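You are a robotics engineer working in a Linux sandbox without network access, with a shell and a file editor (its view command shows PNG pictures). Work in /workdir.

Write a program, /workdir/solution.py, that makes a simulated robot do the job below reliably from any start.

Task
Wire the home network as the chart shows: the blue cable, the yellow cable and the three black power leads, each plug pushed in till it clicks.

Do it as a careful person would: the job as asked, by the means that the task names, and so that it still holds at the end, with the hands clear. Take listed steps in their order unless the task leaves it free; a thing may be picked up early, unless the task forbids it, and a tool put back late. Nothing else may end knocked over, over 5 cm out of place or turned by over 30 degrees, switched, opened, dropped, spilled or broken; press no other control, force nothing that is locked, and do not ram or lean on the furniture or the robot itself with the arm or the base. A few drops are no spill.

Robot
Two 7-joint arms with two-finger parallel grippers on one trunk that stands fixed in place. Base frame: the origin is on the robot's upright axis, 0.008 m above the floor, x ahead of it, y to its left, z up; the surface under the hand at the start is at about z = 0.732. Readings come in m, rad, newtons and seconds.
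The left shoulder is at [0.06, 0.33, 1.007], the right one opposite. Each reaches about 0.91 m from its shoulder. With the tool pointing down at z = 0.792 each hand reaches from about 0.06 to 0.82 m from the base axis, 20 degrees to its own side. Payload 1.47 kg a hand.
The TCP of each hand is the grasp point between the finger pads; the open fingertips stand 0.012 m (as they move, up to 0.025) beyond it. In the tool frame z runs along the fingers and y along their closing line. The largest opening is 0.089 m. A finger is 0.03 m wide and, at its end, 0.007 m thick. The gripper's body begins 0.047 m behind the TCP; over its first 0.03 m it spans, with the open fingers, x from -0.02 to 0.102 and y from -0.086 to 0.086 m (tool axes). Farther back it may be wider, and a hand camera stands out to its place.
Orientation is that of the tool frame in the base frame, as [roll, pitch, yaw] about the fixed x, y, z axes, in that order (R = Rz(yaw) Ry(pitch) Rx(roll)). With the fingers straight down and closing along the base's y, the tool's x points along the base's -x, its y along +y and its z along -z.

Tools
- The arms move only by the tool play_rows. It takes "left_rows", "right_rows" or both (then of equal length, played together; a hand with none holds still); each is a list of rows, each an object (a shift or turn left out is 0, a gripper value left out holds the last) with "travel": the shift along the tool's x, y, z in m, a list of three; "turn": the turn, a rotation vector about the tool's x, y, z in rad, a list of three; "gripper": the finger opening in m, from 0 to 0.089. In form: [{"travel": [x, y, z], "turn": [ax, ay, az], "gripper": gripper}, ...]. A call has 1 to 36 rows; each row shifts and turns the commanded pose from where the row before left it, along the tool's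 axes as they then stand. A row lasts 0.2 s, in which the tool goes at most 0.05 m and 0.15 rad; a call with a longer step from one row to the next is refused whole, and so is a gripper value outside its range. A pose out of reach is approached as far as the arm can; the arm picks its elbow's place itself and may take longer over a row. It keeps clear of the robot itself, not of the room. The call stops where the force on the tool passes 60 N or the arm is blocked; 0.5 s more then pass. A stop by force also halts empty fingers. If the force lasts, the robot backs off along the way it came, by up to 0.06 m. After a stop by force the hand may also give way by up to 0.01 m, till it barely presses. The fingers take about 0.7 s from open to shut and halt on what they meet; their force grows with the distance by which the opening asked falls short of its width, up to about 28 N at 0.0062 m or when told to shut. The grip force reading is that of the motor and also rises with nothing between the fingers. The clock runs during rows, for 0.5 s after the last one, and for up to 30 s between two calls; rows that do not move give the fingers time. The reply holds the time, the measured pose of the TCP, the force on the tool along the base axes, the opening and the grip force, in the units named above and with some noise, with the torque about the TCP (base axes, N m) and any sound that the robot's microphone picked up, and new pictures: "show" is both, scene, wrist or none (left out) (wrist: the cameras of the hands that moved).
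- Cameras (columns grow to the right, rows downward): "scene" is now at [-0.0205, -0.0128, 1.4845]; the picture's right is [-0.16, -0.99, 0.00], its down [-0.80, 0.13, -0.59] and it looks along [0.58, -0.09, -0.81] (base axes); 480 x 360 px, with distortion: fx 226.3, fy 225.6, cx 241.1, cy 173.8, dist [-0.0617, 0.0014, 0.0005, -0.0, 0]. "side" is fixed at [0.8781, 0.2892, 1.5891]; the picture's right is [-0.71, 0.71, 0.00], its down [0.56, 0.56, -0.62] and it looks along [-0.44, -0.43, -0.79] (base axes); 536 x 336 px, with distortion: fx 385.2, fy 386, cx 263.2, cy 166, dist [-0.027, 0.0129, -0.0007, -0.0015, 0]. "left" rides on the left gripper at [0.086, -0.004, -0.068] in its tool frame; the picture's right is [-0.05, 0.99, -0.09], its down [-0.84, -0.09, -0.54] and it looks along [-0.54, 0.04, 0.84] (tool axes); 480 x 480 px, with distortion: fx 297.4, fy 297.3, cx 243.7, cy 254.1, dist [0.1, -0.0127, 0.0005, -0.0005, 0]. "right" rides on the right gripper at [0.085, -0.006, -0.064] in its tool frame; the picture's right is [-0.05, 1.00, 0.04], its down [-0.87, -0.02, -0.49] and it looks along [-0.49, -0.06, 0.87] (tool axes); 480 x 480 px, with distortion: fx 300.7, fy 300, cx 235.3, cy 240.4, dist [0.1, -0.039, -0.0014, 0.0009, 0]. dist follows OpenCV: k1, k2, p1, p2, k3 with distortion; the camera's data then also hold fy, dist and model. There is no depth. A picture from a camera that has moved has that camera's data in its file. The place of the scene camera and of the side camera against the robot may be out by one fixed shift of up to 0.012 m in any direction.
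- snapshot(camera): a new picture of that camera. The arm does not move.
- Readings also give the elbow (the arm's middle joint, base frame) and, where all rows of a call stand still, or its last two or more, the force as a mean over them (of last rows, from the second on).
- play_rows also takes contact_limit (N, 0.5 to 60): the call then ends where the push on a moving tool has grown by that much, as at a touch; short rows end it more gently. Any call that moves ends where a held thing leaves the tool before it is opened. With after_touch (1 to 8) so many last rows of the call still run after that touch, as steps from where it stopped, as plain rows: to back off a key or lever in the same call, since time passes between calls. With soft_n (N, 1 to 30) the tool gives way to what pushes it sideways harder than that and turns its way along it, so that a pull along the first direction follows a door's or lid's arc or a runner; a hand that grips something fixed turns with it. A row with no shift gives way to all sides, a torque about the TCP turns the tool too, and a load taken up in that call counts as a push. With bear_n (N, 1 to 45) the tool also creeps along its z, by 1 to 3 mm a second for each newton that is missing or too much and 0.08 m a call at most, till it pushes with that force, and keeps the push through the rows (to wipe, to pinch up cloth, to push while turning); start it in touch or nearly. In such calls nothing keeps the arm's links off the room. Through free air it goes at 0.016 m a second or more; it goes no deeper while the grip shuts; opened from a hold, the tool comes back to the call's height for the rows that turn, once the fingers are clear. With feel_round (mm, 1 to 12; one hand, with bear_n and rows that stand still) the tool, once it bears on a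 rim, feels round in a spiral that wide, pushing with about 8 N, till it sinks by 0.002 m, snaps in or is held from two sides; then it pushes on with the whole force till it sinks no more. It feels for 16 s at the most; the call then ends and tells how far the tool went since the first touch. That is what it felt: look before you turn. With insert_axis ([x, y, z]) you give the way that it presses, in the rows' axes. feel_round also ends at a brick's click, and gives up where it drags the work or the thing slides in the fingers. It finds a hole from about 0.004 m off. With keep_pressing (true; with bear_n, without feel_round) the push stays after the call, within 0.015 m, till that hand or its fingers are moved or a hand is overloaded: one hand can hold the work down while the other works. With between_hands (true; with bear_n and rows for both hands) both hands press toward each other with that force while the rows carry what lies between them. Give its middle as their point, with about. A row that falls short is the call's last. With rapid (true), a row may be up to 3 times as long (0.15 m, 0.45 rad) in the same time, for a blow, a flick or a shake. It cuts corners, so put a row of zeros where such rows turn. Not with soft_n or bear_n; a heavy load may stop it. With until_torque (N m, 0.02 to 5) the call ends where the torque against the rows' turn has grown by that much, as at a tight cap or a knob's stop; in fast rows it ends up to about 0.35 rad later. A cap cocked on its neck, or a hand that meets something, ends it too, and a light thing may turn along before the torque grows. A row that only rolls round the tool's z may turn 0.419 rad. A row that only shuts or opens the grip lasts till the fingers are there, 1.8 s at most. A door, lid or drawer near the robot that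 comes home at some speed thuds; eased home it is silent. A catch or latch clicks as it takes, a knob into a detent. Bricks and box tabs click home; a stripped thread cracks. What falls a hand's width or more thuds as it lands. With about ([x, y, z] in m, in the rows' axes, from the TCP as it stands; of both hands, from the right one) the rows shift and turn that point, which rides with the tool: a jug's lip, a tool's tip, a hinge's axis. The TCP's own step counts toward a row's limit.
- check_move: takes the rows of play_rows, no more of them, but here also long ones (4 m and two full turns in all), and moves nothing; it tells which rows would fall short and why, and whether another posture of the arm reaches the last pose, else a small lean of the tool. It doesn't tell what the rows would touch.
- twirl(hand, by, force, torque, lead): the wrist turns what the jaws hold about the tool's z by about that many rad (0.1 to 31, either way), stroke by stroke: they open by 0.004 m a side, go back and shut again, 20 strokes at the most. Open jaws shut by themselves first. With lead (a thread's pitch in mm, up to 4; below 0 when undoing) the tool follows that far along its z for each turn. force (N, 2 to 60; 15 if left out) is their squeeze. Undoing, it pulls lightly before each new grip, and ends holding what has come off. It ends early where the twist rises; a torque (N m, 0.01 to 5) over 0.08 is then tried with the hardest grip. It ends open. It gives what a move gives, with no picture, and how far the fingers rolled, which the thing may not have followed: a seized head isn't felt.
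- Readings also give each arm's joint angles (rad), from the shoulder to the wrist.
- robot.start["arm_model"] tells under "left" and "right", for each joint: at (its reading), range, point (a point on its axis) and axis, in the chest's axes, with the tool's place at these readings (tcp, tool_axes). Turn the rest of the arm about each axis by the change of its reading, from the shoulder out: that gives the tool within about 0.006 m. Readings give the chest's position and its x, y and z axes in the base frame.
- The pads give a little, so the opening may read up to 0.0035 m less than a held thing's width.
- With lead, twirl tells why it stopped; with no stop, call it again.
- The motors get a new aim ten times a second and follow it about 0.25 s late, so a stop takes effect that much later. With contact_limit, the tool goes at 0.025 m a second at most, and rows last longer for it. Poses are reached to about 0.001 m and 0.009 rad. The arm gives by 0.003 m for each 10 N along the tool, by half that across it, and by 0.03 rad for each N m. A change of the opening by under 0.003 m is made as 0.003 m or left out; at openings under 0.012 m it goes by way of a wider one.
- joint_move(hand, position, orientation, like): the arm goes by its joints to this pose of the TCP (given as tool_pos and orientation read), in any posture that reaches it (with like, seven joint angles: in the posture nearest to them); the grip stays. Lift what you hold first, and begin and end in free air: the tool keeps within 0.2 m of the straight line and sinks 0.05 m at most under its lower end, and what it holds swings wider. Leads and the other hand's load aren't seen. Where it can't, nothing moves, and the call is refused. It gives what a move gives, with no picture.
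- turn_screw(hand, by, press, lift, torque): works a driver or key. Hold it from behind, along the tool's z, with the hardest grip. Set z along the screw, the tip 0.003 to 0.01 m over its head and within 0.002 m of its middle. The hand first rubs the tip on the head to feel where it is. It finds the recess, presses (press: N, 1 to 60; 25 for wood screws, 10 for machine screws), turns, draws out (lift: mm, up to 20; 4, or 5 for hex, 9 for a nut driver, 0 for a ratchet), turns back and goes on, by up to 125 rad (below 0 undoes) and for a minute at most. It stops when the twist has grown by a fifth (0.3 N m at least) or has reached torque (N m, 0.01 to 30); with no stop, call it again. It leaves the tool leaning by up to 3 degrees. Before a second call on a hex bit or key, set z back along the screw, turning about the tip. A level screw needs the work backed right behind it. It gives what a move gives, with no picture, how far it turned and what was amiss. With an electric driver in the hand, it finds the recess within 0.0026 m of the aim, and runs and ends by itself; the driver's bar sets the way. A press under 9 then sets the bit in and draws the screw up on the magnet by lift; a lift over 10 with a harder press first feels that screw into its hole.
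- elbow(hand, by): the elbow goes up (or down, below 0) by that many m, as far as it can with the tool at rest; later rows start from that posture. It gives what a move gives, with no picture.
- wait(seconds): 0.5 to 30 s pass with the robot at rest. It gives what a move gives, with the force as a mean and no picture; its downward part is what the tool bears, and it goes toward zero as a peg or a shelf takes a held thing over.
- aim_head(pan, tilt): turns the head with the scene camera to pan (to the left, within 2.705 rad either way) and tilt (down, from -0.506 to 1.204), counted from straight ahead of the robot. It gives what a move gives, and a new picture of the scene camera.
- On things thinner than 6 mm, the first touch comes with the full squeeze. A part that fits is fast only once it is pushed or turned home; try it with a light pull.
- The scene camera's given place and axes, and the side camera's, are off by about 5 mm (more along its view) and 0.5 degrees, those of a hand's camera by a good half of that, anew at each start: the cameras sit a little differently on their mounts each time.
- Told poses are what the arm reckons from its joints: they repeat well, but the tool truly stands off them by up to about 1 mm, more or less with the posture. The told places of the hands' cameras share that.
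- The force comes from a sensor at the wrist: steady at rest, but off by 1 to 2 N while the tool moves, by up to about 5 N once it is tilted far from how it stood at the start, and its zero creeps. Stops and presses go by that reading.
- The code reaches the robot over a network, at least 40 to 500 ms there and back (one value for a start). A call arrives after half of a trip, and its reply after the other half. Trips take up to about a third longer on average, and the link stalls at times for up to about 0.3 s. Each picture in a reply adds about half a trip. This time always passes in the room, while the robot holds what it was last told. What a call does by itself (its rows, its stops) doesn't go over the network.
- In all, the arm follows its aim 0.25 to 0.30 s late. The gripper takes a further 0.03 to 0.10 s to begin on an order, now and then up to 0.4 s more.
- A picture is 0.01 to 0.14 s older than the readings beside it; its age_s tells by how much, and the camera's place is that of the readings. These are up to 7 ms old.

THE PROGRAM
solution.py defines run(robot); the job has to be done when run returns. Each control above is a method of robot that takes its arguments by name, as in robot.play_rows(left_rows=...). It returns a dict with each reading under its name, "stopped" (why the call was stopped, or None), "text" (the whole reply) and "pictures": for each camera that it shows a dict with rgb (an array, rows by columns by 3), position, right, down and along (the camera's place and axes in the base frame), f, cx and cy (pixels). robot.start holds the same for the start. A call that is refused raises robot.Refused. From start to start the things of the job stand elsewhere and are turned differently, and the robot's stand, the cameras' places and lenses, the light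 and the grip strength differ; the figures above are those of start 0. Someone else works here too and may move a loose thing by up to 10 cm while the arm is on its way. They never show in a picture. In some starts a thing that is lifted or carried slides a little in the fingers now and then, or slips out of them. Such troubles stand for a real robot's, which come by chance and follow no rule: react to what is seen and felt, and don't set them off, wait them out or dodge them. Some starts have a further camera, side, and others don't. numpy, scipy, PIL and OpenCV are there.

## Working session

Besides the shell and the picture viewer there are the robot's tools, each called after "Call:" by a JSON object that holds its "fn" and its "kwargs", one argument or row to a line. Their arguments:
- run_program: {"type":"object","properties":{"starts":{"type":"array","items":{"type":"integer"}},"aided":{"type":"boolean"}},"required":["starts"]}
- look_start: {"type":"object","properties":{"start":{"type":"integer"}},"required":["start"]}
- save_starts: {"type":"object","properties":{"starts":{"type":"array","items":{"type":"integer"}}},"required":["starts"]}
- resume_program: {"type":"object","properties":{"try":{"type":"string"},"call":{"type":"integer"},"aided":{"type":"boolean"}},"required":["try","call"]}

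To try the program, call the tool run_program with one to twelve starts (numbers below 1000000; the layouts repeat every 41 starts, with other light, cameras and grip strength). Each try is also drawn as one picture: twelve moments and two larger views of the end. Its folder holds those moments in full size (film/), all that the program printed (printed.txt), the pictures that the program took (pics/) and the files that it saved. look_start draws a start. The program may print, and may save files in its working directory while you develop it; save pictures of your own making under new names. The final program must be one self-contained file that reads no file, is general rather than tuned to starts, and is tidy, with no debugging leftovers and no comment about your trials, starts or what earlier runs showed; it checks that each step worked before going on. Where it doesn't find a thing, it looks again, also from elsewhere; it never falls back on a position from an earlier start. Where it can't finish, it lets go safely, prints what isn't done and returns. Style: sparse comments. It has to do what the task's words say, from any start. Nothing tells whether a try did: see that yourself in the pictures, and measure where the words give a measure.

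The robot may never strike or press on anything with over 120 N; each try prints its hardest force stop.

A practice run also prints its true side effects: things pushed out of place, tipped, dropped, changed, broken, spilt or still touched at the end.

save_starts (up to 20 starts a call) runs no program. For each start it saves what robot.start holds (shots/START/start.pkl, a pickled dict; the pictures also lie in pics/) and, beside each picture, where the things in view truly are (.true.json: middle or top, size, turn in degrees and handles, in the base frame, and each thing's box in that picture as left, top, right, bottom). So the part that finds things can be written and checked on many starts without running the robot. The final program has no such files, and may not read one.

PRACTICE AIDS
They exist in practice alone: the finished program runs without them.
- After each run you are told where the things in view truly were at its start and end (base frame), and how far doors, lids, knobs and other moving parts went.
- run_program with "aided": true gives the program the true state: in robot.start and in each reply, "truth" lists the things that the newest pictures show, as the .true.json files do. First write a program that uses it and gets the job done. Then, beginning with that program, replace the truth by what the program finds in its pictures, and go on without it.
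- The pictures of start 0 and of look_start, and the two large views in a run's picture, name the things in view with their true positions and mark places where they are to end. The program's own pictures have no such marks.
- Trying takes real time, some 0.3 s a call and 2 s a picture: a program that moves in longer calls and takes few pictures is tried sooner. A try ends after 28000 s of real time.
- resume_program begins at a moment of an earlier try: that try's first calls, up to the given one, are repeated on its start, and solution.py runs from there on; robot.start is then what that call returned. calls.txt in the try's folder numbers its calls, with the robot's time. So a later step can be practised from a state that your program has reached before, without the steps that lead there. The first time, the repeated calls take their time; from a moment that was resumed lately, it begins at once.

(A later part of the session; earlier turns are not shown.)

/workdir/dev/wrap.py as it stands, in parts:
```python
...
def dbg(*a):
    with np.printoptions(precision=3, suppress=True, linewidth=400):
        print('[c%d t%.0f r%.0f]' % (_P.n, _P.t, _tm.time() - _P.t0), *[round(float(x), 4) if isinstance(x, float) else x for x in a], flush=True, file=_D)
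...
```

Call:
{"fn": "run_program", "kwargs": {
  "starts": [0,2,4,17,34,35],
  "aided": true
}}

```text
start 0: the program ran to its end; ended at 1479 s after 636 calls; force stops 0; side effects: net lead yellow a on the floor; picture: runs/011_start0/film.png
truly, at the start (base frame, m): blue network cable middle [0.397, -0.168, 0.735]; blue network plug middle [0.347, 0.12, 0.739], turned 26.0 degrees; blue network plug middle [0.325, -0.452, 0.739], turned 153.0 degrees; yellow network cable middle [0.449, -0.022, 0.735]; yellow network plug middle [0.408, 0.192, 0.739], turned 33.0 degrees; yellow network plug middle [0.443, -0.245, 0.739], turned 175.0 degrees; black power lead middle [0.468, -0.226, 0.735]; black power plug middle [0.508, 0.051, 0.738], turned -13.0 degrees; black power plug middle [0.45, -0.506, 0.738], turned 164.0 degrees; black power lead middle [0.477, -0.003, 0.734]; black power plug middle [0.443, 0.272, 0.738], turned 5.0 degrees; black power plug middle [0.487, -0.284, 0.738], turned -178.0 degrees; black power lead middle [0.51, -0.091, 0.734]; black power plug middle [0.562, 0.158, 0.738], turned -40.0 degrees; black power plug middle [0.503, -0.363, 0.738], turned 173.0 degrees
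truly, at the end (base frame, m): blue network cable middle [0.462, -0.207, 0.751]; blue network plug middle [0.607, -0.033, 0.776], turned -96.0 degrees; blue network plug middle [0.568, -0.408, 0.776], turned -96.0 degrees; yellow network cable middle [0.362, 0.032, 0.011]; yellow network plug middle [0.452, -0.141, 0.0], turned -1.0 degrees; yellow network plug middle [0.178, 0.081, 0.056], turned -177.0 degrees; black power lead middle [0.476, -0.256, 0.758]; black power plug middle [0.581, -0.268, 0.776], turned -96.0 degrees; black power plug middle [0.571, -0.362, 0.776], turned -95.0 degrees; black power lead middle [0.533, -0.109, 0.755]; black power plug middle [0.6, -0.079, 0.777], turned -96.0 degrees; black power plug middle [0.586, -0.22, 0.776], turned -96.0 degrees; black power lead middle [0.547, -0.025, 0.751]; black power plug middle [0.628, 0.204, 0.776], turned 87.0 degrees; black power plug middle [0.591, -0.172, 0.776], turned -65.0 degrees
Not done: a yellow plug is not plugged in
Not done: a yellow plug is not plugged in
real time 2278

start 2: the program crashed; ended at 1159 s after 614 calls; force stops 1, the hardest at 60 N; side effects: none; picture: runs/011_start2/film.png
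truly, at the start (base frame, m): blue network cable middle [0.347, -0.026, 0.751]; blue network plug middle [0.338, 0.274, 0.754], turned -3.0 degrees; blue network plug middle [0.434, -0.312, 0.754], turned -154.0 degrees; yellow network cable middle [0.33, 0.06, 0.753]; yellow network plug middle [0.3, 0.278, 0.754], turned 0.0 degrees; yellow network plug middle [0.42, -0.139, 0.754], turned -146.0 degrees; black power lead middle [0.488, -0.138, 0.751]; black power plug middle [0.468, 0.137, 0.754], turned -5.0 degrees; black power plug middle [0.553, -0.41, 0.754], turned -174.0 degrees; black power lead middle [0.447, 0.065, 0.751]; black power plug middle [0.403, 0.343, 0.754], turned 10.0 degrees; black power plug middle [0.463, -0.214, 0.754], turned 179.0 degrees; black power lead middle [0.495, 0.008, 0.751]; black power plug middle [0.467, 0.258, 0.754], turned -23.0 degrees; black power plug middle [0.544, -0.246, 0.754], turned 174.0 degrees
truly, at the end (base frame, m): blue network cable middle [0.473, -0.122, 0.768]; blue network plug middle [0.588, 0.072, 0.792], turned -86.0 degrees; blue network plug middle [0.61, -0.304, 0.792], turned -88.0 degrees; yellow network cable middle [0.413, 0.1, 0.754]; yellow network plug middle [0.566, 0.212, 0.755], turned -78.0 degrees; yellow network plug middle [0.44, -0.065, 0.754], turned -138.0 degrees; black power lead middle [0.486, 0.098, 0.763]; black power plug middle [0.572, 0.311, 0.792], turned -86.0 degrees; black power plug middle [0.595, -0.067, 0.792], turned -87.0 degrees; black power lead middle [0.477, 0.017, 0.763]; black power plug middle [0.589, 0.026, 0.792], turned -87.0 degrees; black power plug middle [0.597, -0.115, 0.791], turned -86.0 degrees; black power lead middle [0.493, -0.065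, 0.758]; black power plug middle [0.394, 0.166, 0.754], turned 47.0 degrees; black power plug middle [0.606, -0.258, 0.792], turned -87.0 degrees
Traceback (most recent call last):
  File "solution.py", line 1343, in run
    _run(_P)
    ~~~~^^^^
  File "solution.py", line 1288, in run
    job.work()
    ~~~~~~~~^^
  File "solution.py", line 1276, in work
    self.survey()
    ~~~~~~~~~~~^^
  File "solution.py", line 900, in survey
    found = find_plugs(self.views, colour, table) if plugs else []
            ~~~~~~~~~~^^^^^^^^^^^^^^^^^^^^^^^^^^^
  File "solution.py", line 510, in find_plugs
    plugs.append(fit_plug(showing, colour, grid[peak], [-0.004, 0, 0.004, 0.008] if close else [0], close))
                 ~~~~~~~~^^^^^^^^^^^^^^^^^^^^^^^^^^^^^^^^^^^^^^^^^^^^^^^^^^^^^^^^^^^^^^^^^^^^^^^^^^^^^^^^^
  File "solution.py", line 492, in fit_plug
    pose = poses[score(0.003)(poses).argmax()]
                 ~~~~~~~~~~~~^^^^^^^
  File "solution.py", line 489, in <lambda>
    return lambda p: outline_match(views, colour, p, margin) - 0.05 * np.abs(p[:, 4:]).sum(1)
                     ~~~~~~~~~~~~~^^^^^^^^^^^^^^^^^^^^^^^^^^
  File "solution.py", line 471, in outline_match
    sides, ends = steps[:14].mean(0), steps[14:].mean(0)
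                  ~~~~~^^^^^
IndexError: invalid index to scalar variable.

start 4: the program ran to its end; ended at 1360 s after 613 calls; force stops 0; side effects: none; picture: runs/011_start4/film.png
truly, at the start (base frame, m): blue network cable middle [0.296, -0.176, 0.752]; blue network plug middle [0.279, 0.126, 0.754], turned 4.0 degrees; blue network plug middle [0.293, -0.479, 0.754], turned 174.0 degrees; yellow network cable middle [0.269, -0.041, 0.752]; yellow network plug middle [0.342, 0.162, 0.754], turned -35.0 degrees; yellow network plug middle [0.288, -0.254, 0.754], turned -162.0 degrees; black power lead middle [0.271, -0.073, 0.749]; black power plug middle [0.248, 0.183, 0.753], turned -21.0 degrees; black power plug middle [0.314, -0.343, 0.753], turned -176.0 degrees; black power lead middle [0.351, -0.092, 0.749]; black power plug middle [0.411, 0.158, 0.753], turned -44.0 degrees; black power plug middle [0.336, -0.354, 0.753], turned 151.0 degrees; black power lead middle [0.398, -0.189, 0.749]; black power plug middle [0.479, 0.039, 0.753], turned -73.0 degrees; black power plug middle [0.405, -0.459, 0.753], turned -154.0 degrees; wiring chart middle [0.757, -0.244, 0.879], turned -94.0 degrees
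truly, at the end (base frame, m): blue network cable middle [0.396, -0.233, 0.767]; blue network plug middle [0.516, -0.052, 0.791], turned -92.0 degrees; blue network plug middle [0.501, -0.428, 0.791], turned -92.0 degrees; yellow network cable middle [0.407, 0.184, 0.764]; yellow network plug middle [0.385, 0.37, 0.681], turned 15.0 degrees; yellow network plug middle [0.519, 0.036, 0.791], turned -93.0 degrees; black power lead middle [0.42, -0.016, 0.775]; black power plug middle [0.523, 0.187, 0.791], turned 89.0 degrees; black power plug middle [0.508, -0.191, 0.791], turned 87.0 degrees; black power lead middle [0.385, -0.153, 0.763]; black power plug middle [0.512, -0.098, 0.791], turned -92.0 degrees; black power plug middle [0.507, -0.24, 0.791], turned -92.0 degrees; black power lead middle [0.41, -0.25, 0.769]; black power plug middle [0.504, -0.287, 0.791], turned -94.0 degrees; black power plug middle [0.501, -0.382, 0.791], turned -93.0 degrees
Not done: a yellow plug is not plugged in
real time 1817

start 17: the program crashed; ended at 80 s after 34 calls; force stops 0; side effects: net lead dc1 a is still touched; picture: runs/011_start17/film.png
truly, at the start (base frame, m): blue network cable middle [0.465, 0.021, 0.737]; blue network plug middle [0.492, 0.323, 0.74], turned -5.0 degrees; blue network plug middle [0.438, -0.281, 0.74], turned 175.0 degrees; yellow network cable middle [0.395, 0.14, 0.737]; yellow network plug middle [0.45, 0.348, 0.74], turned -13.0 degrees; yellow network plug middle [0.412, -0.065, 0.74], turned -152.0 degrees; black power lead middle [0.501, -0.083, 0.736]; black power plug middle [0.493, 0.189, 0.74], turned -6.0 degrees; black power plug middle [0.425, -0.329, 0.74], turned 129.0 degrees; black power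 lead middle [0.549, 0.009, 0.736]; black power plug middle [0.582, 0.27, 0.74], turned -33.0 degrees; black power plug middle [0.535, -0.257, 0.74], turned 164.0 degrees; black power lead middle [0.575, 0.029, 0.736]; black power plug middle [0.622, 0.268, 0.74], turned -32.0 degrees; black power plug middle [0.56, -0.235, 0.74], turned 165.0 degrees
truly, at the end (base frame, m): blue network cable middle [0.465, 0.021, 0.737]; blue network plug middle [0.492, 0.323, 0.74], turned -5.0 degrees; blue network plug middle [0.438, -0.281, 0.74], turned 175.0 degrees; yellow network cable middle [0.395, 0.14, 0.737]; yellow network plug middle [0.45, 0.348, 0.74], turned -13.0 degrees; yellow network plug middle [0.412, -0.065, 0.74], turned -152.0 degrees; black power lead middle [0.502, -0.083, 0.741]; black power plug middle [0.497, 0.188, 0.767], turned -6.0 degrees; black power plug middle [0.425, -0.329, 0.74], turned 129.0 degrees; black power lead middle [0.549, 0.009, 0.736]; black power plug middle [0.582, 0.27, 0.74], turned -33.0 degrees; black power plug middle [0.535, -0.257, 0.74], turned 164.0 degrees; black power lead middle [0.575, 0.029, 0.736]; black power plug middle [0.622, 0.268, 0.74], turned -32.0 degrees; black power plug middle [0.56, -0.235, 0.74], turned 165.0 degrees
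Traceback (most recent call last):
  File "solution.py", line 1343, in run
    _run(_P)
    ~~~~^^^^
  File "solution.py", line 1288, in run
    job.work()
    ~~~~~~~~^^
  File "solution.py", line 1274, in work
    if not self.step():
           ~~~~~~~~~^^
  File "solution.py", line 1337, in _logged_step
    return _step(job)
  File "solution.py", line 1260, in step
    self.choose_lead(link)
    ~~~~~~~~~~~~~~~~^^^^^^
  File "solution.py", line 1194, in choose_lead
    pair = [plug, self.tug(right if plug in left else left)]
                  ~~~~~~~~^^^^^^^^^^^^^^^^^^^^^^^^^^^^^^^^^
  File "solution.py", line 1154, in tug
    before = watch()
  File "solution.py", line 1151, in watch
    follow(others, find_plugs([paint(self.arms.view(watcher), bench)], 'black', grid))
                   ~~~~~~~~~~^^^^^^^^^^^^^^^^^^^^^^^^^^^^^^^^^^^^^^^^^^^^^^^^^^^^^^^^
  File "solution.py", line 510, in find_plugs
    plugs.append(fit_plug(showing, colour, grid[peak], [-0.004, 0, 0.004, 0.008] if close else [0], close))
                 ~~~~~~~~^^^^^^^^^^^^^^^^^^^^^^^^^^^^^^^^^^^^^^^^^^^^^^^^^^^^^^^^^^^^^^^^^^^^^^^^^^^^^^^^^
  File "solution.py", line 492, in fit_plug
    pose = poses[score(0.003)(poses).argmax()]
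                 ~~~~~~~~~~~~^^^^^^^
  File "solution.py", line 489, in <lambda>
    return lambda p: outline_match(views, colour, p, margin) - 0.05 * np.abs(p[:, 4:]).sum(1)
                     ~~~~~~~~~~~~~^^^^^^^^^^^^^^^^^^^^^^^^^^
  File "solution.py", line 471, in outline_match
    sides, ends = steps[:14].mean(0), steps[14:].mean(0)
                  ~~~~~^^^^^
IndexError: invalid index to scalar variable.

start 34: the program ran to its end; ended at 1703 s after 798 calls; force stops 0; side effects: none; picture: runs/011_start34/film.png
truly, at the start (base frame, m): blue network cable middle [0.303, -0.025, 0.737]; blue network plug middle [0.288, 0.256, 0.741], turned -25.0 degrees; blue network plug middle [0.4, -0.308, 0.741], turned -166.0 degrees; yellow network cable middle [0.413, 0.069, 0.737]; yellow network plug middle [0.423, 0.289, 0.741], turned -10.0 degrees; yellow network plug middle [0.474, -0.138, 0.741], turned -150.0 degrees; black power lead middle [0.394, -0.048, 0.736]; black power plug middle [0.391, 0.203, 0.74], turned 5.0 degrees; black power plug middle [0.455, -0.315, 0.74], turned -167.0 degrees; black power lead middle [0.462, 0.045, 0.737]; black power plug middle [0.473, 0.309, 0.74], turned -25.0 degrees; black power plug middle [0.551, -0.21, 0.74], turned -166.0 degrees; black power lead middle [0.516, -0.045, 0.736]; black power plug middle [0.495, 0.236, 0.74], turned 4.0 degrees; black power plug middle [0.539, -0.325, 0.74], turned -176.0 degrees
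truly, at the end (base frame, m): blue network cable middle [0.458, -0.133, 0.753]; blue network plug middle [0.562, 0.067, 0.778], turned -81.0 degrees; blue network plug middle [0.606, -0.307, 0.778], turned -84.0 degrees; yellow network cable middle [0.443, 0.171, 0.766]; yellow network plug middle [0.542, 0.246, 0.778], turned -84.0 degrees; yellow network plug middle [0.552, 0.154, 0.778], turned -81.0 degrees; black power lead middle [0.45, 0.103, 0.751]; black power plug middle [0.533, 0.305, 0.778], turned -83.0 degrees; black power plug middle [0.577, -0.071, 0.778], turned -84.0 degrees; black power lead middle [0.481, -0.035, 0.744]; black power plug middle [0.344, 0.173, 0.741], turned 30.0 degrees; black power plug middle [0.598, -0.26, 0.778], turned -87.0 degrees; black power lead middle [0.471, -0.086, 0.752]; black power plug middle [0.565, 0.022, 0.778], turned 96.0 degrees; black power plug middle [0.583, -0.119, 0.778], turned -83.0 degrees
Not done: a black plug is not plugged in
real time 2249

start 35: the program ran to its end; ended at 1420 s after 659 calls; force stops 5, the hardest at 88 N; side effects: none; picture: runs/011_start35/film.png
truly, at the start (base frame, m): blue network cable middle [0.342, 0.031, 0.738]; blue network plug middle [0.278, 0.326, 0.741], turned 10.0 degrees; blue network plug middle [0.365, -0.268, 0.741], turned 178.0 degrees; yellow network cable middle [0.443, 0.252, 0.739]; yellow network plug middle [0.469, 0.473, 0.741], turned -18.0 degrees; yellow network plug middle [0.422, 0.03, 0.742], turned 170.0 degrees; black power lead middle [0.549, -0.058, 0.737]; black power plug middle [0.518, 0.198, 0.741], turned -13.0 degrees; black power plug middle [0.456, -0.287, 0.741], turned 143.0 degrees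; black power lead middle [0.391, 0.135, 0.737]; black power plug middle [0.361, 0.378, 0.741], turned -60.0 degrees; black power plug middle [0.411, -0.12, 0.741], turned 155.0 degrees; black power lead middle [0.507, 0.089, 0.737]; black power plug middle [0.501, 0.338, 0.741], turned 11.0 degrees; black power plug middle [0.482, -0.174, 0.741], turned 166.0 degrees; wiring chart middle [0.852, 0.027, 0.866], turned -90.0 degrees
truly, at the end (base frame, m): blue network cable middle [0.459, -0.001, 0.757]; blue network plug middle [0.569, 0.191, 0.779], turned -85.0 degrees; blue network plug middle [0.6, -0.184, 0.779], turned -85.0 degrees; yellow network cable middle [0.408, 0.24, 0.75]; yellow network plug middle [0.553, 0.37, 0.779], turned -86.0 degrees; yellow network plug middle [0.427, 0.078, 0.743], turned -142.0 degrees; black power lead middle [0.494, 0.001, 0.761]; black power plug middle [0.583, -0.043, 0.779], turned -88.0 degrees; black power lead middle [0.436, 0.109, 0.751]; black power plug middle [0.482, 0.188, 0.741], turned 104.0 degrees; black power plug middle [0.583, 0.004, 0.779], turned -85.0 degrees; black power lead middle [0.473, 0.214, 0.751]; black power plug middle [0.547, 0.429, 0.779], turned -83.0 degrees; black power plug middle [0.577, 0.052, 0.779], turned -86.0 degrees
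Not done: a yellow plug is not plugged in
real time 1924
```

```bash
cd /workdir && ls runs | tail -8 && cut -c1-260 runs/011_start0/dbg.txt | head -150
```

```text
010_start5
010_start6
011_start0
011_start17
011_start2
011_start34
011_start35
011_start4
[c1 t2 r4] row [ 0.642  0.205  0.776 -0.104] 0.8186
[c7 t19 r25] sockets [1.    1.    1.    1.    1.    1.    1.    1.    1.    1.    0.989 1.    1.   ] [ 1.335  1.164 -0.761 -1.206 -0.982  0.339 -0.594 -0.763 -0.017  0.212  0.156  0.414  0.702] [ 0.594  0.369 -0.506 -0.706 -0.356  0.344 -0.706 -0.706 -0.106  0
[c9 t25 r30] chart [('yellow', 1, 2), ('black', 8, 9), ('black', 5, 7), ('black', 0, 6), ('blue', 4, 10)]
[c10 t28 r34] chart [('yellow', 1, 2), ('black', 8, 9), ('black', 5, 7), ('black', 0, 6), ('blue', 4, 10)]
[c14 t39 r44] survey black [0.91 0.81 0.81 0.79 0.72 0.69 0.34 0.33 0.32] ['a0(-47,205,7,99 m0.91)', 'a1(499,106,7,-80 m0.81)', 'a2(577,82,7,-91 m0.81)', 'a3(725,120,7,-95 m0.79)', 'a4(166,120,7,80 m0.72)', 'a5(52,77,7,54 m0.69)']
[c14 t39 r44] survey yellow [0.88 0.83] ['l6(464,152,7,-87 m0.88)', 'l7(38,230,7,125 m0.83)']
[c14 t39 r45] survey blue [0.93 0.9 ] ['u8(682,247,7,-110 m0.93)', 'u9(116,284,7,122 m0.90)']
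[c18 t49 r51] touch left [np.float64(0.7333000000000001)] 0.7316 [-0.1, 0.0, 0.4]
[c23 t63 r61] touch right [np.float64(0.7333000000000001), np.float64(0.7328)] 0.7316 [-0.1, 0.1, 0.3]
[c24 t65 r62] FETCH right a1(499,106,5,-80 m0.81) socket None tries 1
[c28 t72 r69] inspect a1(499,105,6,-82 m0.79 e -0.5 -0.3 1.0 0 t90) raw 4.2 [ 0.06 -0.  ]
[c28 t72 r69] grasp [ 0.486 -0.274  0.761 -1.55   0.12   0.   ] cov 0.48 ready 1 blocked 0.000 gap 0.038
[c29 t77 r72] hover 0.7375 [  0.    0.7   0.  -30. ]
[c32 t83 r78] pick short 0.0009 width 0.0123 [-0.3, -0.4, 0.4]
[c36 t88 r92] tug 0.539 [14.369  0.16  -0.057] [0.557 0.465 0.352] [np.float64(0.92), np.float64(0.72), np.float64(0.8)]
[c38 t90 r96] tug 0.559 [33.563  0.162 -0.058] [0.558 0.484 0.371] [np.float64(0.91), np.float64(0.72), np.float64(0.78)]
[c40 t92 r101] tug 0.578 [51.933  0.162 -0.061] [0.558 0.504 0.391] [np.float64(0.88), np.float64(0.72), np.float64(0.79)]
[c40 t92 r101] PAIR ['a1(554,105,34,-82 m0.79)', 'a0(4,195,7,92 m0.88)']
[c41 t98 r119] before a1(427,29,41,0 m0.79 e 0.1 0.1 0.6 0 t90)
[c42 t101 r126] push 22 depth -0.5 [-0.358  1.094  1.4    0.871 -0.997 -8.53 ] 0.0121
[c44 t106 r136] HEARD snap
[c44 t106 r136] STOP stopped in row 3 (right hand): it sank and bears again, or is held from two sides; the commanded pose is now the measured one
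[c44 t106 r136] FEEL depth 8.4 [  9.842  -0.406   3.4     5.945 -61.001   0.592] 0.0121
[c44 t106 r136] SEATED 7
[c50 t118 r147] survey black [0.83 0.79 0.76 0.72 0.64 0.34 0.34 0.33 0.24] ['a0(-16,201,7,92 m0.83)', 'a2(577,83,7,-87 m0.79)', 'a3(724,121,7,-91 m0.76)', 'a4(166,121,7,80 m0.72)', 'a5(52,78,7,54 m0.64)']
[c50 t118 r147] survey yellow [0.89 0.82] ['l6(463,153,7,-87 m0.89)', 'l7(38,231,7,125 m0.82)']
[c50 t118 r147] survey blue [0.95 0.91] ['u8(682,248,7,-110 m0.95)', 'u9(116,284,7,122 m0.91)']
[c51 t123 r149] JOINT_MOVE
[c51 t123 r149] FETCH left a0(-16,201,7,92 m0.83) socket 5 tries 1
[c55 t131 r156] inspect a0(-17,201,6,90 m0.71 e -0.1 -0.2 1.0 -1 t90) raw 4.8 [-0.045  0.12 ]
[c55 t131 r156] grasp [0.444 0.233 0.76  1.477 0.04  0.   ] cov 0.56 ready 1 blocked 0.000 gap 0.134
[c56 t136 r159] hover 0.6518 [  0.   -0.7   0.  -30. ]
[c59 t142 r163] pick short 0.0021 width 0.0121 [0.4, 0.1, -0.2]
[c61 t149 r185] before a0(281,28,42,0 m0.71 e 0.8 -0.2 0.6 0 t90)
[c62 t153 r191] push 22 depth 5.5 [  5.645  -1.298   0.75    4.065 -13.987   5.59 ] 0.0121
[c63 t156 r196] HEARD snap
[c63 t156 r196] push 46 depth 9.7 [ 10.245  -1.898   1.25   -0.946 -31.986  14.592] 0.0121
[c63 t156 r196] SEATED 5
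[c69 t171 r209] survey black [0.79 0.78 0.72 0.63 0.37 0.35 0.34 0.32 0.25] ['a2(578,84,7,-87 m0.79)', 'a3(723,121,7,-91 m0.78)', 'a4(171,110,7,69 m0.72)', 'a5(52,78,7,50 m0.63)']
[c69 t171 r209] survey yellow [0.89 0.83] ['l6(464,153,7,-87 m0.89)', 'l7(37,231,7,129 m0.83)']
[c69 t171 r209] survey blue [0.95 0.89] ['u8(682,248,7,-110 m0.95)', 'u9(115,284,7,122 m0.89)']
[c69 t171 r209] FETCH right a2(578,84,7,-87 m0.79) socket None tries 1
[c73 t181 r216] inspect a2(578,81,6,-91 m0.77 e -0.2 0.1 1.0 0 t90) raw 4.5 [ 0.045 -0.   ]
[c73 t181 r216] grasp [ 0.504 -0.356  0.76  -1.703  0.04   0.   ] cov 0.56 ready 1 blocked 0.000 gap 0.013
[c74 t187 r220] hover 0.7079 [  0.    1.4   0.  -30. ]
[c77 t193 r225] pick short 0.0011 width 0.0121 [-0.2, -0.4, 0.0]
[c81 t198 r239] tug 0.619 [ 0.    -0.004] [0.544 0.428] [np.float64(0.77), np.float64(0.74)]
[c83 t200 r244] tug 0.639 [11.183 -0.061] [0.552 0.448] [np.float64(0.76), np.float64(0.47)]
[c85 t202 r249] tug 0.658 [27.094 43.704] [0.556 0.424] [np.float64(0.68), np.float64(0.47)]
[c87 t204 r253] tug 0.677 [43.166 -0.885] [0.558 0.486] [np.float64(0.71), np.float64(0.47)]
[c87 t204 r253] PAIR ['a2(653,80,33,-91 m0.77)', 'a5(96,94,7,80 m0.71)']
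[c88 t210 r270] before a2(378,29,41,0 m0.77 e -0.2 0.2 0.7 0 t90)
[c89 t213 r276] push 22 depth 0.2 [ 0.262  1.019  1.799 -3.116  0.008 -0.592] 0.0121
[c91 t226 r300] STOP stopped in row 3 (right hand): it sank and bears again, or is held from two sides; the commanded pose is now the measured one
[c91 t226 r300] FEEL depth 5.0 [  7.262   0.719   4.499  -6.267 -98.021 -32.542] 0.0121
[c92 t230 r305] push 46 depth 5.0 [   7.962    1.119    4.899   -4.011 -126.09   -48.421] 0.0121
[c93 t232 r310] lay down 0.385 0.22 -0.1118 crowd 0.0
[c101 t251 r342] survey black [0.93 0.77 0.69 0.62 0.39 0.38 0.38 0.33 0.25] ['a2(381,219,7,39 m0.93 ERR -0.8 -3.1 2.0 39 t90)', 'a3(723,120,7,-91 m0.77)', 'a4(173,102,7,69 m0.62)', 'a5(97,114,7,80 m0.69 ERR 0.0 -0.7 2.0 178 t90)']
[c101 t251 r342] survey yellow [0.87 0.83] ['l6(462,158,7,-91 m0.87)', 'l7(36,231,7,129 m0.83)']
[c101 t251 r342] survey blue [0.93 0.89] ['u8(682,248,7,-110 m0.93)', 'u9(116,284,7,122 m0.89)']
[c102 t255 r344] JOINT_MOVE
[c102 t255 r344] FETCH right a2(381,219,7,39 m0.93 ERR -0.8 -3.1 2.0 39 t90) socket 6 tries 2
[c106 t264 r351] inspect a2(379,219,6,43 m0.76 ERR -0.7 -1.3 1.0 43 t90) raw 4.0 [0.06 0.  ]
[c106 t264 r351] grasp [ 0.38  -0.157  0.76  -2.48  -0.04  -0.   ] cov 0.56 ready 1 blocked 0.000 gap 0.091
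[c107 t270 r355] hover 0.769 [0.  1.4 0.  0. ]
[c110 t276 r359] pick short 0.0018 width 0.0121 [0.0, -0.4, 0.2]
[c112 t281 r373] before a2(378,29,41,0 m0.76 ERR -0.7 1.7 1.2 -66 t90)
[c113 t284 r380] push 22 depth -2.3 [-1.536  1.64  -4.5    5.46  29.     4.592] 0.0121
[c115 t291 r393] HEARD snap
[c115 t291 r393] STOP stopped in row 3 (right hand): it sank and bears again, or is held from two sides; the commanded pose is now the measured one
[c115 t291 r393] FEEL depth 7.3 [ 7.764 -0.36   2.3    2.451 24.     3.592] 0.0121
[c115 t291 r393] SEATED 6
[c121 t307 r406] survey black [0.79 0.71 0.62 0.36 0.35 0.34 0.3  0.27 0.25] ['a3(723,121,7,-91 m0.79)', 'a4(173,101,7,69 m0.62)', 'a5(98,114,7,81 m0.71 ERR 1.0 -0.5 2.0 178 t90)']
[c121 t307 r406] survey yellow [0.88 0.83] ['l6(463,158,7,-91 m0.88)', 'l7(37,231,7,129 m0.83)']
[c121 t307 r406] survey blue [0.93 0.9 ] ['u8(682,248,7,-110 m0.93)', 'u9(116,283,7,122 m0.90)']
[c121 t307 r406] FETCH left a5(98,114,7,81 m0.71 ERR 1.0 -0.5 2.0 178 t90) socket 0 tries 1
[c125 t315 r412] inspect a5(96,113,6,82 m0.69 ERR -0.6 1.1 1.0 179 t90) raw 4.2 [-0.06  0.12]
[c125 t315 r412] grasp [0.519 0.111 0.76  1.335 0.04  0.   ] cov 0.56 ready 1 blocked 0.000 gap 0.044
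[c126 t320 r415] hover 0.6475 [ -0.7  -1.4   0.  -60. ]
[c129 t325 r419] pick short 0.0019 width 0.0123 [0.1, -0.2, 0.3]
[c131 t332 r449] before a5(0,32,42,0 m0.69 ERR -1.3 0.7 0.6 -179 t90)
[c132 t335 r458] push 22 depth 2.8 [ 2.875 -0.121  0.501  0.964 -4.999  1.592] 0.0121
[c133 t339 r467] HEARD snap
[c133 t339 r467] push 46 depth 10.6 [ 10.975  -1.021   0.701   0.984 -18.999   3.592] 0.0121
[c133 t339 r467] SEATED 0
[c139 t352 r477] survey black [0.78 0.43 0.39 0.33 0.32 0.25 0.24 0.22 0.21] ['a3(722,121,7,-87 m0.78)', 'a4(170,102,7,58 m0.43)']
[c139 t352 r478] survey yellow [0.88 0.81] ['l6(462,159,7,-91 m0.88)', 'l7(36,231,7,129 m0.81)']
[c139 t352 r478] survey blue [0.92 0.9 ] ['u8(682,248,7,-110 m0.92)', 'u9(116,284,7,122 m0.90)']
[c139 t352 r478] FETCH right a3(722,121,7,-87 m0.78) socket 9 tries 1
[c143 t362 r485] inspect a3(722,119,6,-91 m0.80 e -0.2 -0.3 1.0 1 t90) raw 4.8 [-0.03 -0.09]
[c143 t362 r485] grasp [ 0.451 -0.496  0.76  -1.701  0.04   0.   ] cov 0.56 ready 1 blocked 0.000 gap 0.052
[c144 t367 r488] hover 0.7444 [ -0.7   2.1   0.  -30. ]
[c147 t373 r493] pick short 0.0008 width 0.0123 [0.2, -0.3, 0.1]
[c149 t379 r509] before a3(569,30,42,0 m0.80 e -0.0 0.1 1.3 0 t93)
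[c150 t382 r515] push 22 depth 4.5 [ 4.65   0.219  0.375  0.801 -6.998 -3.591] 0.0121
[c151 t386 r520] HEARD snap
[c151 t386 r520] push 46 depth 9.5 [ 10.05   -0.381   0.975   1.865 -24.998  -3.592] 0.0121
[c151 t386 r520] SEATED 9
[c157 t399 r533] survey black [0.38 0.36 0.36 0.34 0.33 0.27 0.25] ['a4(164,99,7,88 m0.36)']
[c157 t399 r533] survey yellow [0.87 0.83] ['l6(462,158,7,-91 m0.87)', 'l7(36,231,7,129 m0.83)']
[c157 t399 r533] survey blue [0.93 0.9 ] ['u8(682,248,7,-110 m0.93)', 'u9(116,284,7,122 m0.90)']
[c158 t403 r536] JOINT_MOVE
[c158 t403 r536] FETCH right a4(164,99,7,88 m0.36) socket 8 tries 1
[c161 t410 r541] SHORT right hand out of reach, approached as far as the arm can: row 3 (row 3: joint 1 at its end (1 is at the shoulder); short by 0.01 m and 0.0 rad)
[c162 t411 r542] SHORT right hand out of reach, approached as far as the arm can: row 1 (row 1: joint 1 at its end (1 is at the shoulder); short by 0.023 m and 0.0 rad)
[c164 t413 r544] SHORT right hand out of reach, approached as far as the arm can: row 1 (row 1: joint 1 at its end (1 is at the shoulder); short by 0.026 m and 0.052 rad)
[c165 t414 r545] SHORT right hand out of reach, approached as far as the arm can: row 1 (row 1: joint 1 at its end (1 is at the shoulder); short by 0.04 m and 0.087 rad)
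[c166 t414 r546] inspect a4(170,97,6,76 m0.46 e -0.3 0.4 0.0 1 t88) raw 2.8 [0.06 0.  ]
[c166 t414 r546] grasp [ 0.519  0.04   0.766 -1.903  0.2    0.3  ] cov 0.15 ready 0 blocked 0.141 gap 0.048
[c166 t414 r546] tow cord 41 leash 0.0788 cost 0.2706 [0.246 0.123 0.002]
[c166 t414 r546] tow to [0.271 0.09  0.003] 0.3492 0.0837 0.4 0.1156
[c172 t431 r566] pinch 0.0033 0.0004 [0.3, -0.3, 0.0]
[c173 t434 r583] STOP stopped in row 12 (left hand): the arm was blocked; the commanded pose is now the measured one
[c180 t451 r618] survey black [0.56 0.35 0.26 0.23 0.23 0.23 0.21 0.21] ['a4(197,47,7,65 m0.56)']
[c180 t451 r618] survey yellow [0.86 0.82] ['l6(462,159,7,-87 m0.86)', 'l7(37,231,7,129 m0.82)']
[c180 t451 r619] survey blue [0.92 0.9 ] ['u8(682,247,7,-110 m0.92)', 'u9(116,284,7,122 m0.90)']
[c180 t451 r619] FETCH right a4(197,47,7,65 m0.56) socket 8 tries 2
[c183 t458 r624] SHORT right hand out of reach, approached as far as the arm can: row 3 (row 3: joint 1 at its end (1 is at the shoulder); short by 0.003 m and 0.0 rad)
[c184 t460 r625] SHORT right hand out of reach, approached as far as the arm can: row 1 (row 1: joint 1 at its end (1 is at the shoulder); short by 0.036 m and 0.0 rad)
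[c186 t461 r627] SHORT right hand out of reach, approached as far as the arm can: row 1 (row 1: joint 1 at its end (1 is at the shoulder); short by 0.023 m and 0.087 rad)
[c187 t462 r627] SHORT right hand out of reach, approached as far as the arm can: row 1 (row 1: joint 1 at its end (1 is at the shoulder); short by 0.021 m and 0.07 rad)
[c188 t462 r628] inspect a4(198,45,6,76 m0.68 e -0.6 -1.2 1.0 4 t90) raw 3.0 [0.18 0.06]
[c188 t462 r628] grasp [ 0.576  0.017  0.763 -1.916 -0.04   0.2  ] cov 0.41 ready 0 blocked 0.010 gap 0.007
[c189 t469 r632] hover 0.7447 [ -0.7   1.4   0.  -30. ]
[c192 t475 r638] pick short 0.0014 width 0.0132 [-0.1, -0.4, 0.2]
[c193 t476 r642] lay down 0.175 0.11 1.2236 crowd 0.0007
[c197 t484 r657] SHORT right hand out of reach, approached as far as the arm can: row 3 (row 3: joint 1 at its end (1 is at the shoulder); short by 0.008 m and 0.0 rad)
[c198 t486 r659] SHORT right hand out of reach, approached as far as the arm can: row 1 (row 1: joint 1 at its end (1 is at the shoulder); short by 0.019 m and 0.0 rad)
[c205 t521 r683] survey black [0.69 0.4  0.34 0.34 0.3  0.25 0.24 0.23] ['a4(173,111,7,65 m0.69)']
[c205 t521 r683] survey yellow [0.87 0.84] ['l6(463,159,7,-91 m0.87)', 'l7(37,231,7,129 m0.84)']
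[c205 t521 r683] survey blue [0.92 0.9 ] ['u8(682,247,7,-110 m0.92)', 'u9(116,284,7,122 m0.90)']
[c205 t521 r683] FETCH left a4(173,111,7,65 m0.69) socket 8 tries 3
[c209 t529 r690] inspect a4(173,110,6,70 m0.78 e -0.2 -0.2 1.0 0 t90) raw 4.0 [0.06 0.03]
[c209 t529 r690] grasp [0.516 0.041 0.76  1.122 0.04  0.   ] cov 0.78 ready 0 blocked 0.000 gap 0.038
[c210 t534 r693] hover 0.6857 [  0.7   0.    0.  -30. ]
[c213 t540 r698] pick short 0.0025 width 0.0121 [0.0, -0.5, 0.2]
[c214 t541 r702] lay down 0.115 0.13 1.1235 crowd 0.0002
[c222 t559 r727] survey black [0.75 0.34 0.27 0.24] ['a4(114,128,7,77 m0.75)']
[c222 t559 r727] survey yellow [0.88 0.82] ['l6(463,158,7,-91 m0.88)', 'l7(37,231,7,129 m0.82)']
[c222 t559 r727] survey blue [0.91 0.9 ] ['u8(682,247,7,-110 m0.91)', 'u9(116,284,7,122 m0.90)']
[c222 t559 r727] FETCH right a4(114,128,7,77 m0.75) socket 8 tries 4
[c225 t566 r732] SHORT right hand out of reach, approached as far as the arm can: row 2 (row 2: joint 1 at its end (1 is at the shoulder); short by 0.018 m and 0.0 rad)
[c226 t568 r733] SHORT right hand out of reach, approached as far as the arm can: row 1 (row 1: joint 1 at its end (1 is at the shoulder); short by 0.044 m and 0.0 rad)
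[c228 t569 r735] SHORT right hand out of reach, approached as far as the arm can: row 1 (row 1: joint 1 at its end (1 is at the shoulder); short by 0.029 m and 0.052 rad)
[c229 t570 r736] SHORT right hand out of reach, approached as far as the arm can: row 1 (row 1: joint 1 at its end (1 is at the shoulder); short by 0.042 m and 0.087 rad)
[c230 t570 r737] inspect a4(113,127,6,74 m0.71 e -0.7 0.9 1.0 -1 t90) raw 5.3 [-0.03  0.  ]
[c230 t570 r737] grasp [ 0.5    0.096  0.761 -1.946 -0.04   0.1  ] cov 0.46 ready 1 blocked 0.004 gap 0.043
[c230 t570 r737] tow cord 41 leash 0.047 cost 0.047 [0.16  0.139 0.003]
[c230 t570 r737] tow to [0.17  0.106 0.003] 0.214 0.0894 0.6 0.1078
[c236 t586 r748] pinch 0.0029 0.0001 [0.1, -0.4, 0.3]
```

View /workdir/runs/011_start0/film.png

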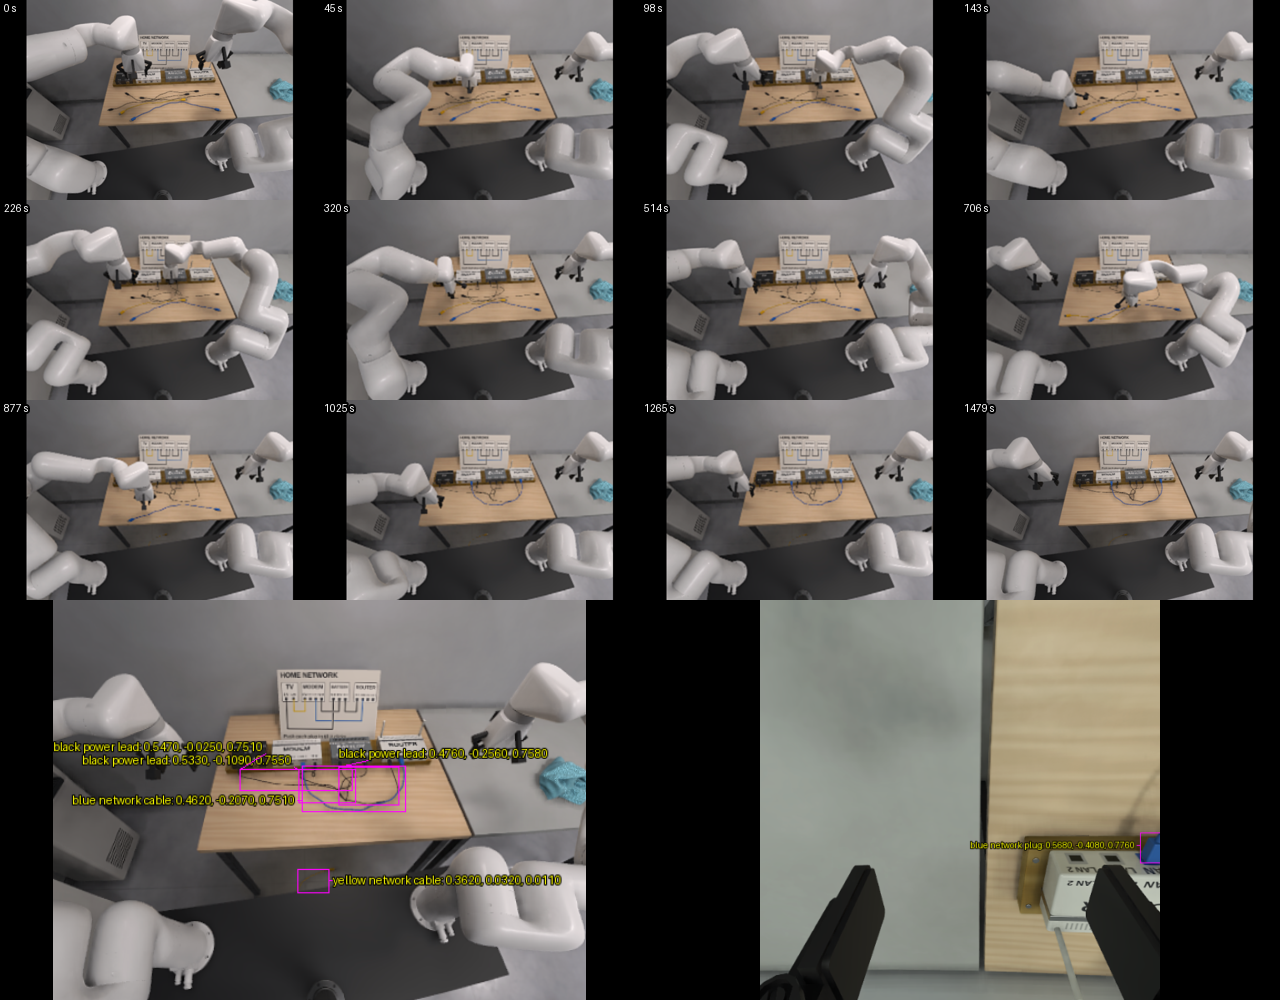

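```bash
cd /workdir && cat > dev/v.sh <<'E'
#!/bin/sh
# v.sh dir from to : compact log
awk -v a=${2:-0} -v b=${3:-99999} '{c=substr($1,3)+0; if(c>=a && c<=b) print}' /workdir/runs/$1/dbg.txt | grep -v -e ' survey ' -e ' hover ' -e HEARD.snap -e 'sank and bears' -e ' sockets ' -e ' chart '| sed -e 's/np.float64//g' -e 's/ r[0-9]*\]/]/' -e 's/hand out of reach, approached as far as the arm can//' -e 's/(1 is at the shoulder)//' -e 's/; the commanded pose is now the measured one//' -e 's/  */ /g' | cut -c1-170
E
chmod +x dev/v.sh; dev/v.sh 011_start0 236 470 | grep -v SHORT
```

```text
[c236 t586] pinch 0.0029 0.0001 [0.1, -0.4, 0.3]
[c244 t604] FETCH right a4(156,90,7,80 m0.77) socket 8 tries 5
[c252 t616] inspect a4(156,88,6,77 m0.76 e -0.7 -0.3 1.0 -2 t90) raw 3.3 [-0.06 0.03]
[c252 t616] grasp [ 0.533 0.046 0.761 -1.891 -0.04 0.1 ] cov 0.37 ready 1 blocked 0.040 gap 0.028
[c256 t628] pick short 0.0010 width 0.0123 [-0.6, -0.3, 0.4]
[c258 t634] before a4(475,30,42,0 m0.76 e -1.9 0.2 0.8 0 t90)
[c259 t638] push 22 depth 7.6 [ 7.5 -0.606 0.56 3.473 -2.547 0.592] 0.0123
[c259 t638] SEATED 8
[c265 t654] FETCH right l6(461,159,7,-91 m0.88) socket 2 tries 1
[c269 t662] inspect l6(462,158,6,-92 m0.86 e -1.2 0.6 0.5 -1 t90) raw 5.2 [0.015 0.12 ]
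[c269 t662] grasp [ 0.434 -0.229 0.766 -1.725 -0.4 0.2 ] cov 0.16 ready 0 blocked 0.077 gap 0.067
[c269 t662] tow cord 41 leash 0.1665 cost 0.1665 [0.296 0.173 0.002]
[c269 t662] tow to [0.365 0.21 0.003] 0.2172 0.2872 0.4 0.1324
[c274 t674] pinch 0.0048 0.0003 [-0.1, -0.2, 0.1]
[c282 t693] FETCH right l6(360,201,7,-50 m0.68) socket 2 tries 2
[c286 t702] inspect l6(361,200,10,-53 m0.84 e 0.4 -0.7 -1.0 0 t93) raw 10.0 [0.03 0.06]
[c286 t702] grasp [ 0.4 -0.129 0.767 -1.041 0.12 0.1 ] cov 0.36 ready 1 blocked 0.012 gap 0.101
[c290 t712] pick short 0.0009 width 0.0152 [-0.3, -0.2, -0.2]
[c292 t718] before l6(150,32,42,0 m0.84 e -0.0 -0.2 0.2 0 t99)
[c293 t722] push 22 depth 0.9 [ 1.339 -0.14 -2.204 3.792 -16.996 -1.588] 0.0152
[c295 t733] FEEL depth 4.5 [ 5.139 -0.94 -1.704 3.772 -26.969 29.534] 0.0152
[c296 t738] push 46 depth 4.7 [ 6.139 -0.64 -0.904 4.489 -56.991 17.583] 0.0152
[c297 t741] lay down 0.1 0.1 -0.1046 crowd 0.0001
[c305 t763] FETCH left l6(144,67,7,-16 m0.77 ERR 1.8 0.3 -4.0 102 t84) socket 2 tries 3
[c309 t771] inspect l6(143,68,8,-15 m0.83 ERR 1.5 -0.7 -2.2 103 t84) raw 8.8 [-0.12 0.03]
[c309 t771] grasp [ 0.544 0.072 0.762 -0.379 0.04 0.1 ] cov 0.41 ready 1 blocked 0.031 gap 0.042
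[c313 t779] pick short 0.0015 width 0.0136 [0.0, -0.5, 0.2]
[c314 t781] lay down 0.175 0.12 -0.3813 crowd 0.0
[c322 t798] FETCH left l7(-53,251,7,92 m0.00 ERR -134.4 62.5 212.0 -154 t7) socket 1 tries 1
[c326 t807] inspect: none
[c330 t816] FETCH left l7(-53,251,7,92 m0.00 ERR -134.4 62.5 212.0 -154 t7) socket 1 tries 2
[c334 t825] inspect: none
[c338 t834] FETCH left l7(-53,251,7,92 m0.00 ERR -134.4 62.5 212.0 -154 t7) socket 1 tries 3
[c342 t842] inspect: none
[c346 t851] FETCH left l6(174,123,7,-27 m0.83 ERR 1.4 -0.9 -1.0 90 t81) socket 2 tries 4
[c350 t859] inspect l6(173,124,6,-31 m0.81 ERR 1.3 -1.4 -1.5 86 t81) raw 6.8 [-0.075 -0.12 ]
[c350 t859] grasp [ 0.496 0.048 0.76 2.495 -0.04 -0. ] cov 0.58 ready 1 blocked 0.000 gap 0.028
[c350 t859] tow cord 4 leash 0.0475 cost 0.0475 [0.152 0.166 0.003]
[c350 t859] tow to [0.192 0.181 0.003] 0.2072 0.2265 0.8 0.0873
[c355 t870] pinch 0.004 -0.0005 [0.4, 0.0, 0.3]
[c358 t875] HEARD thud
[c359 t877] HEARD thud
[c363 t886] FETCH right l6(173,124,6,-31 m0.00 ERR 95.3 312.4 683.5 42 t98) socket 2 tries 5
[c371 t898] inspect: none
[c375 t910] FETCH right u8(683,248,7,-110 m0.95) socket 10 tries 1
[c379 t918] inspect u8(682,247,6,-109 m0.86 e -0.3 0.2 0.5 0 t90) raw 3.2 [0.045 0.18 ]
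[c379 t918] grasp [ 0.33 -0.443 0.76 -2.008 0.04 0. ] cov 0.58 ready 1 blocked 0.000 gap 0.132
[c383 t930] pick short 0.0010 width 0.0152 [-0.5, -0.4, 0.3]
[c385 t937] before u8(615,34,42,0 m0.86 e -0.6 0.4 0.7 0 t90)
[c386 t940] push 22 depth 12.8 [12.894 -0.726 0.951 3.859 -5.999 -1.592] 0.0152
[c386 t940] SEATED 10
[c392 t952] FETCH left u9(134,282,7,99 m0.93) socket 4 tries 1
[c396 t962] inspect u9(133,282,6,100 m0.89 e -0.8 0.3 0.5 -1 t90) raw 4.2 [0.015 0. ]
[c396 t962] grasp [0.35 0.092 0.76 1.645 0.04 0. ] cov 0.58 ready 1 blocked 0.000 gap 0.170
[c400 t973] pick short 0.0005 width 0.0152 [0.7, -0.6, 0.1]
[c402 t980] before u9(239,32,41,0 m0.89 e -1.2 -0.1 1.0 0 t90)
[c403 t982] push 22 depth -1.2 [-1.181 -1.151 1.248 4.052 -5.032 3.59 ] 0.0147
[c405 t989] FEEL depth 10.4 [ 10.619 -1.451 2.148 -1.074 -15.033 0.592] 0.0152
[c405 t989] SEATED 4
[c411 t1002] FETCH left l6(173,124,6,-31 m0.00 ERR 95.3 312.4 683.5 42 t98) socket 2 tries 6
[c415 t1009] inspect: none
[c419 t1019] FETCH left l7(-53,251,7,92 m0.00 ERR -157.7 252.0 684.0 166 t98) socket 1 tries 4
[c423 t1027] inspect: none
[c427 t1036] FETCH left l7(-53,251,7,92 m0.00 ERR -157.7 252.0 684.0 166 t98) socket 1 tries 5
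[c431 t1045] inspect: none
[c435 t1054] FETCH left l7(-53,251,7,92 m0.00 ERR -157.7 252.0 684.0 166 t98) socket 1 tries 6
[c439 t1062] inspect: none
[c443 t1071] FETCH right l6(173,124,6,-31 m0.00 ERR 95.3 312.4 683.5 42 t98) socket 2 tries 7
[c451 t1083] inspect: none
[c455 t1096] FETCH right l6(173,124,6,-31 m0.00 ERR 95.3 312.4 683.5 42 t98) socket 2 tries 8
[c463 t1107] inspect: none
[c467 t1118] FETCH left l6(173,124,6,-31 m0.00 ERR 89.8 314.0 683.5 43 t98) socket 2 tries 9
```

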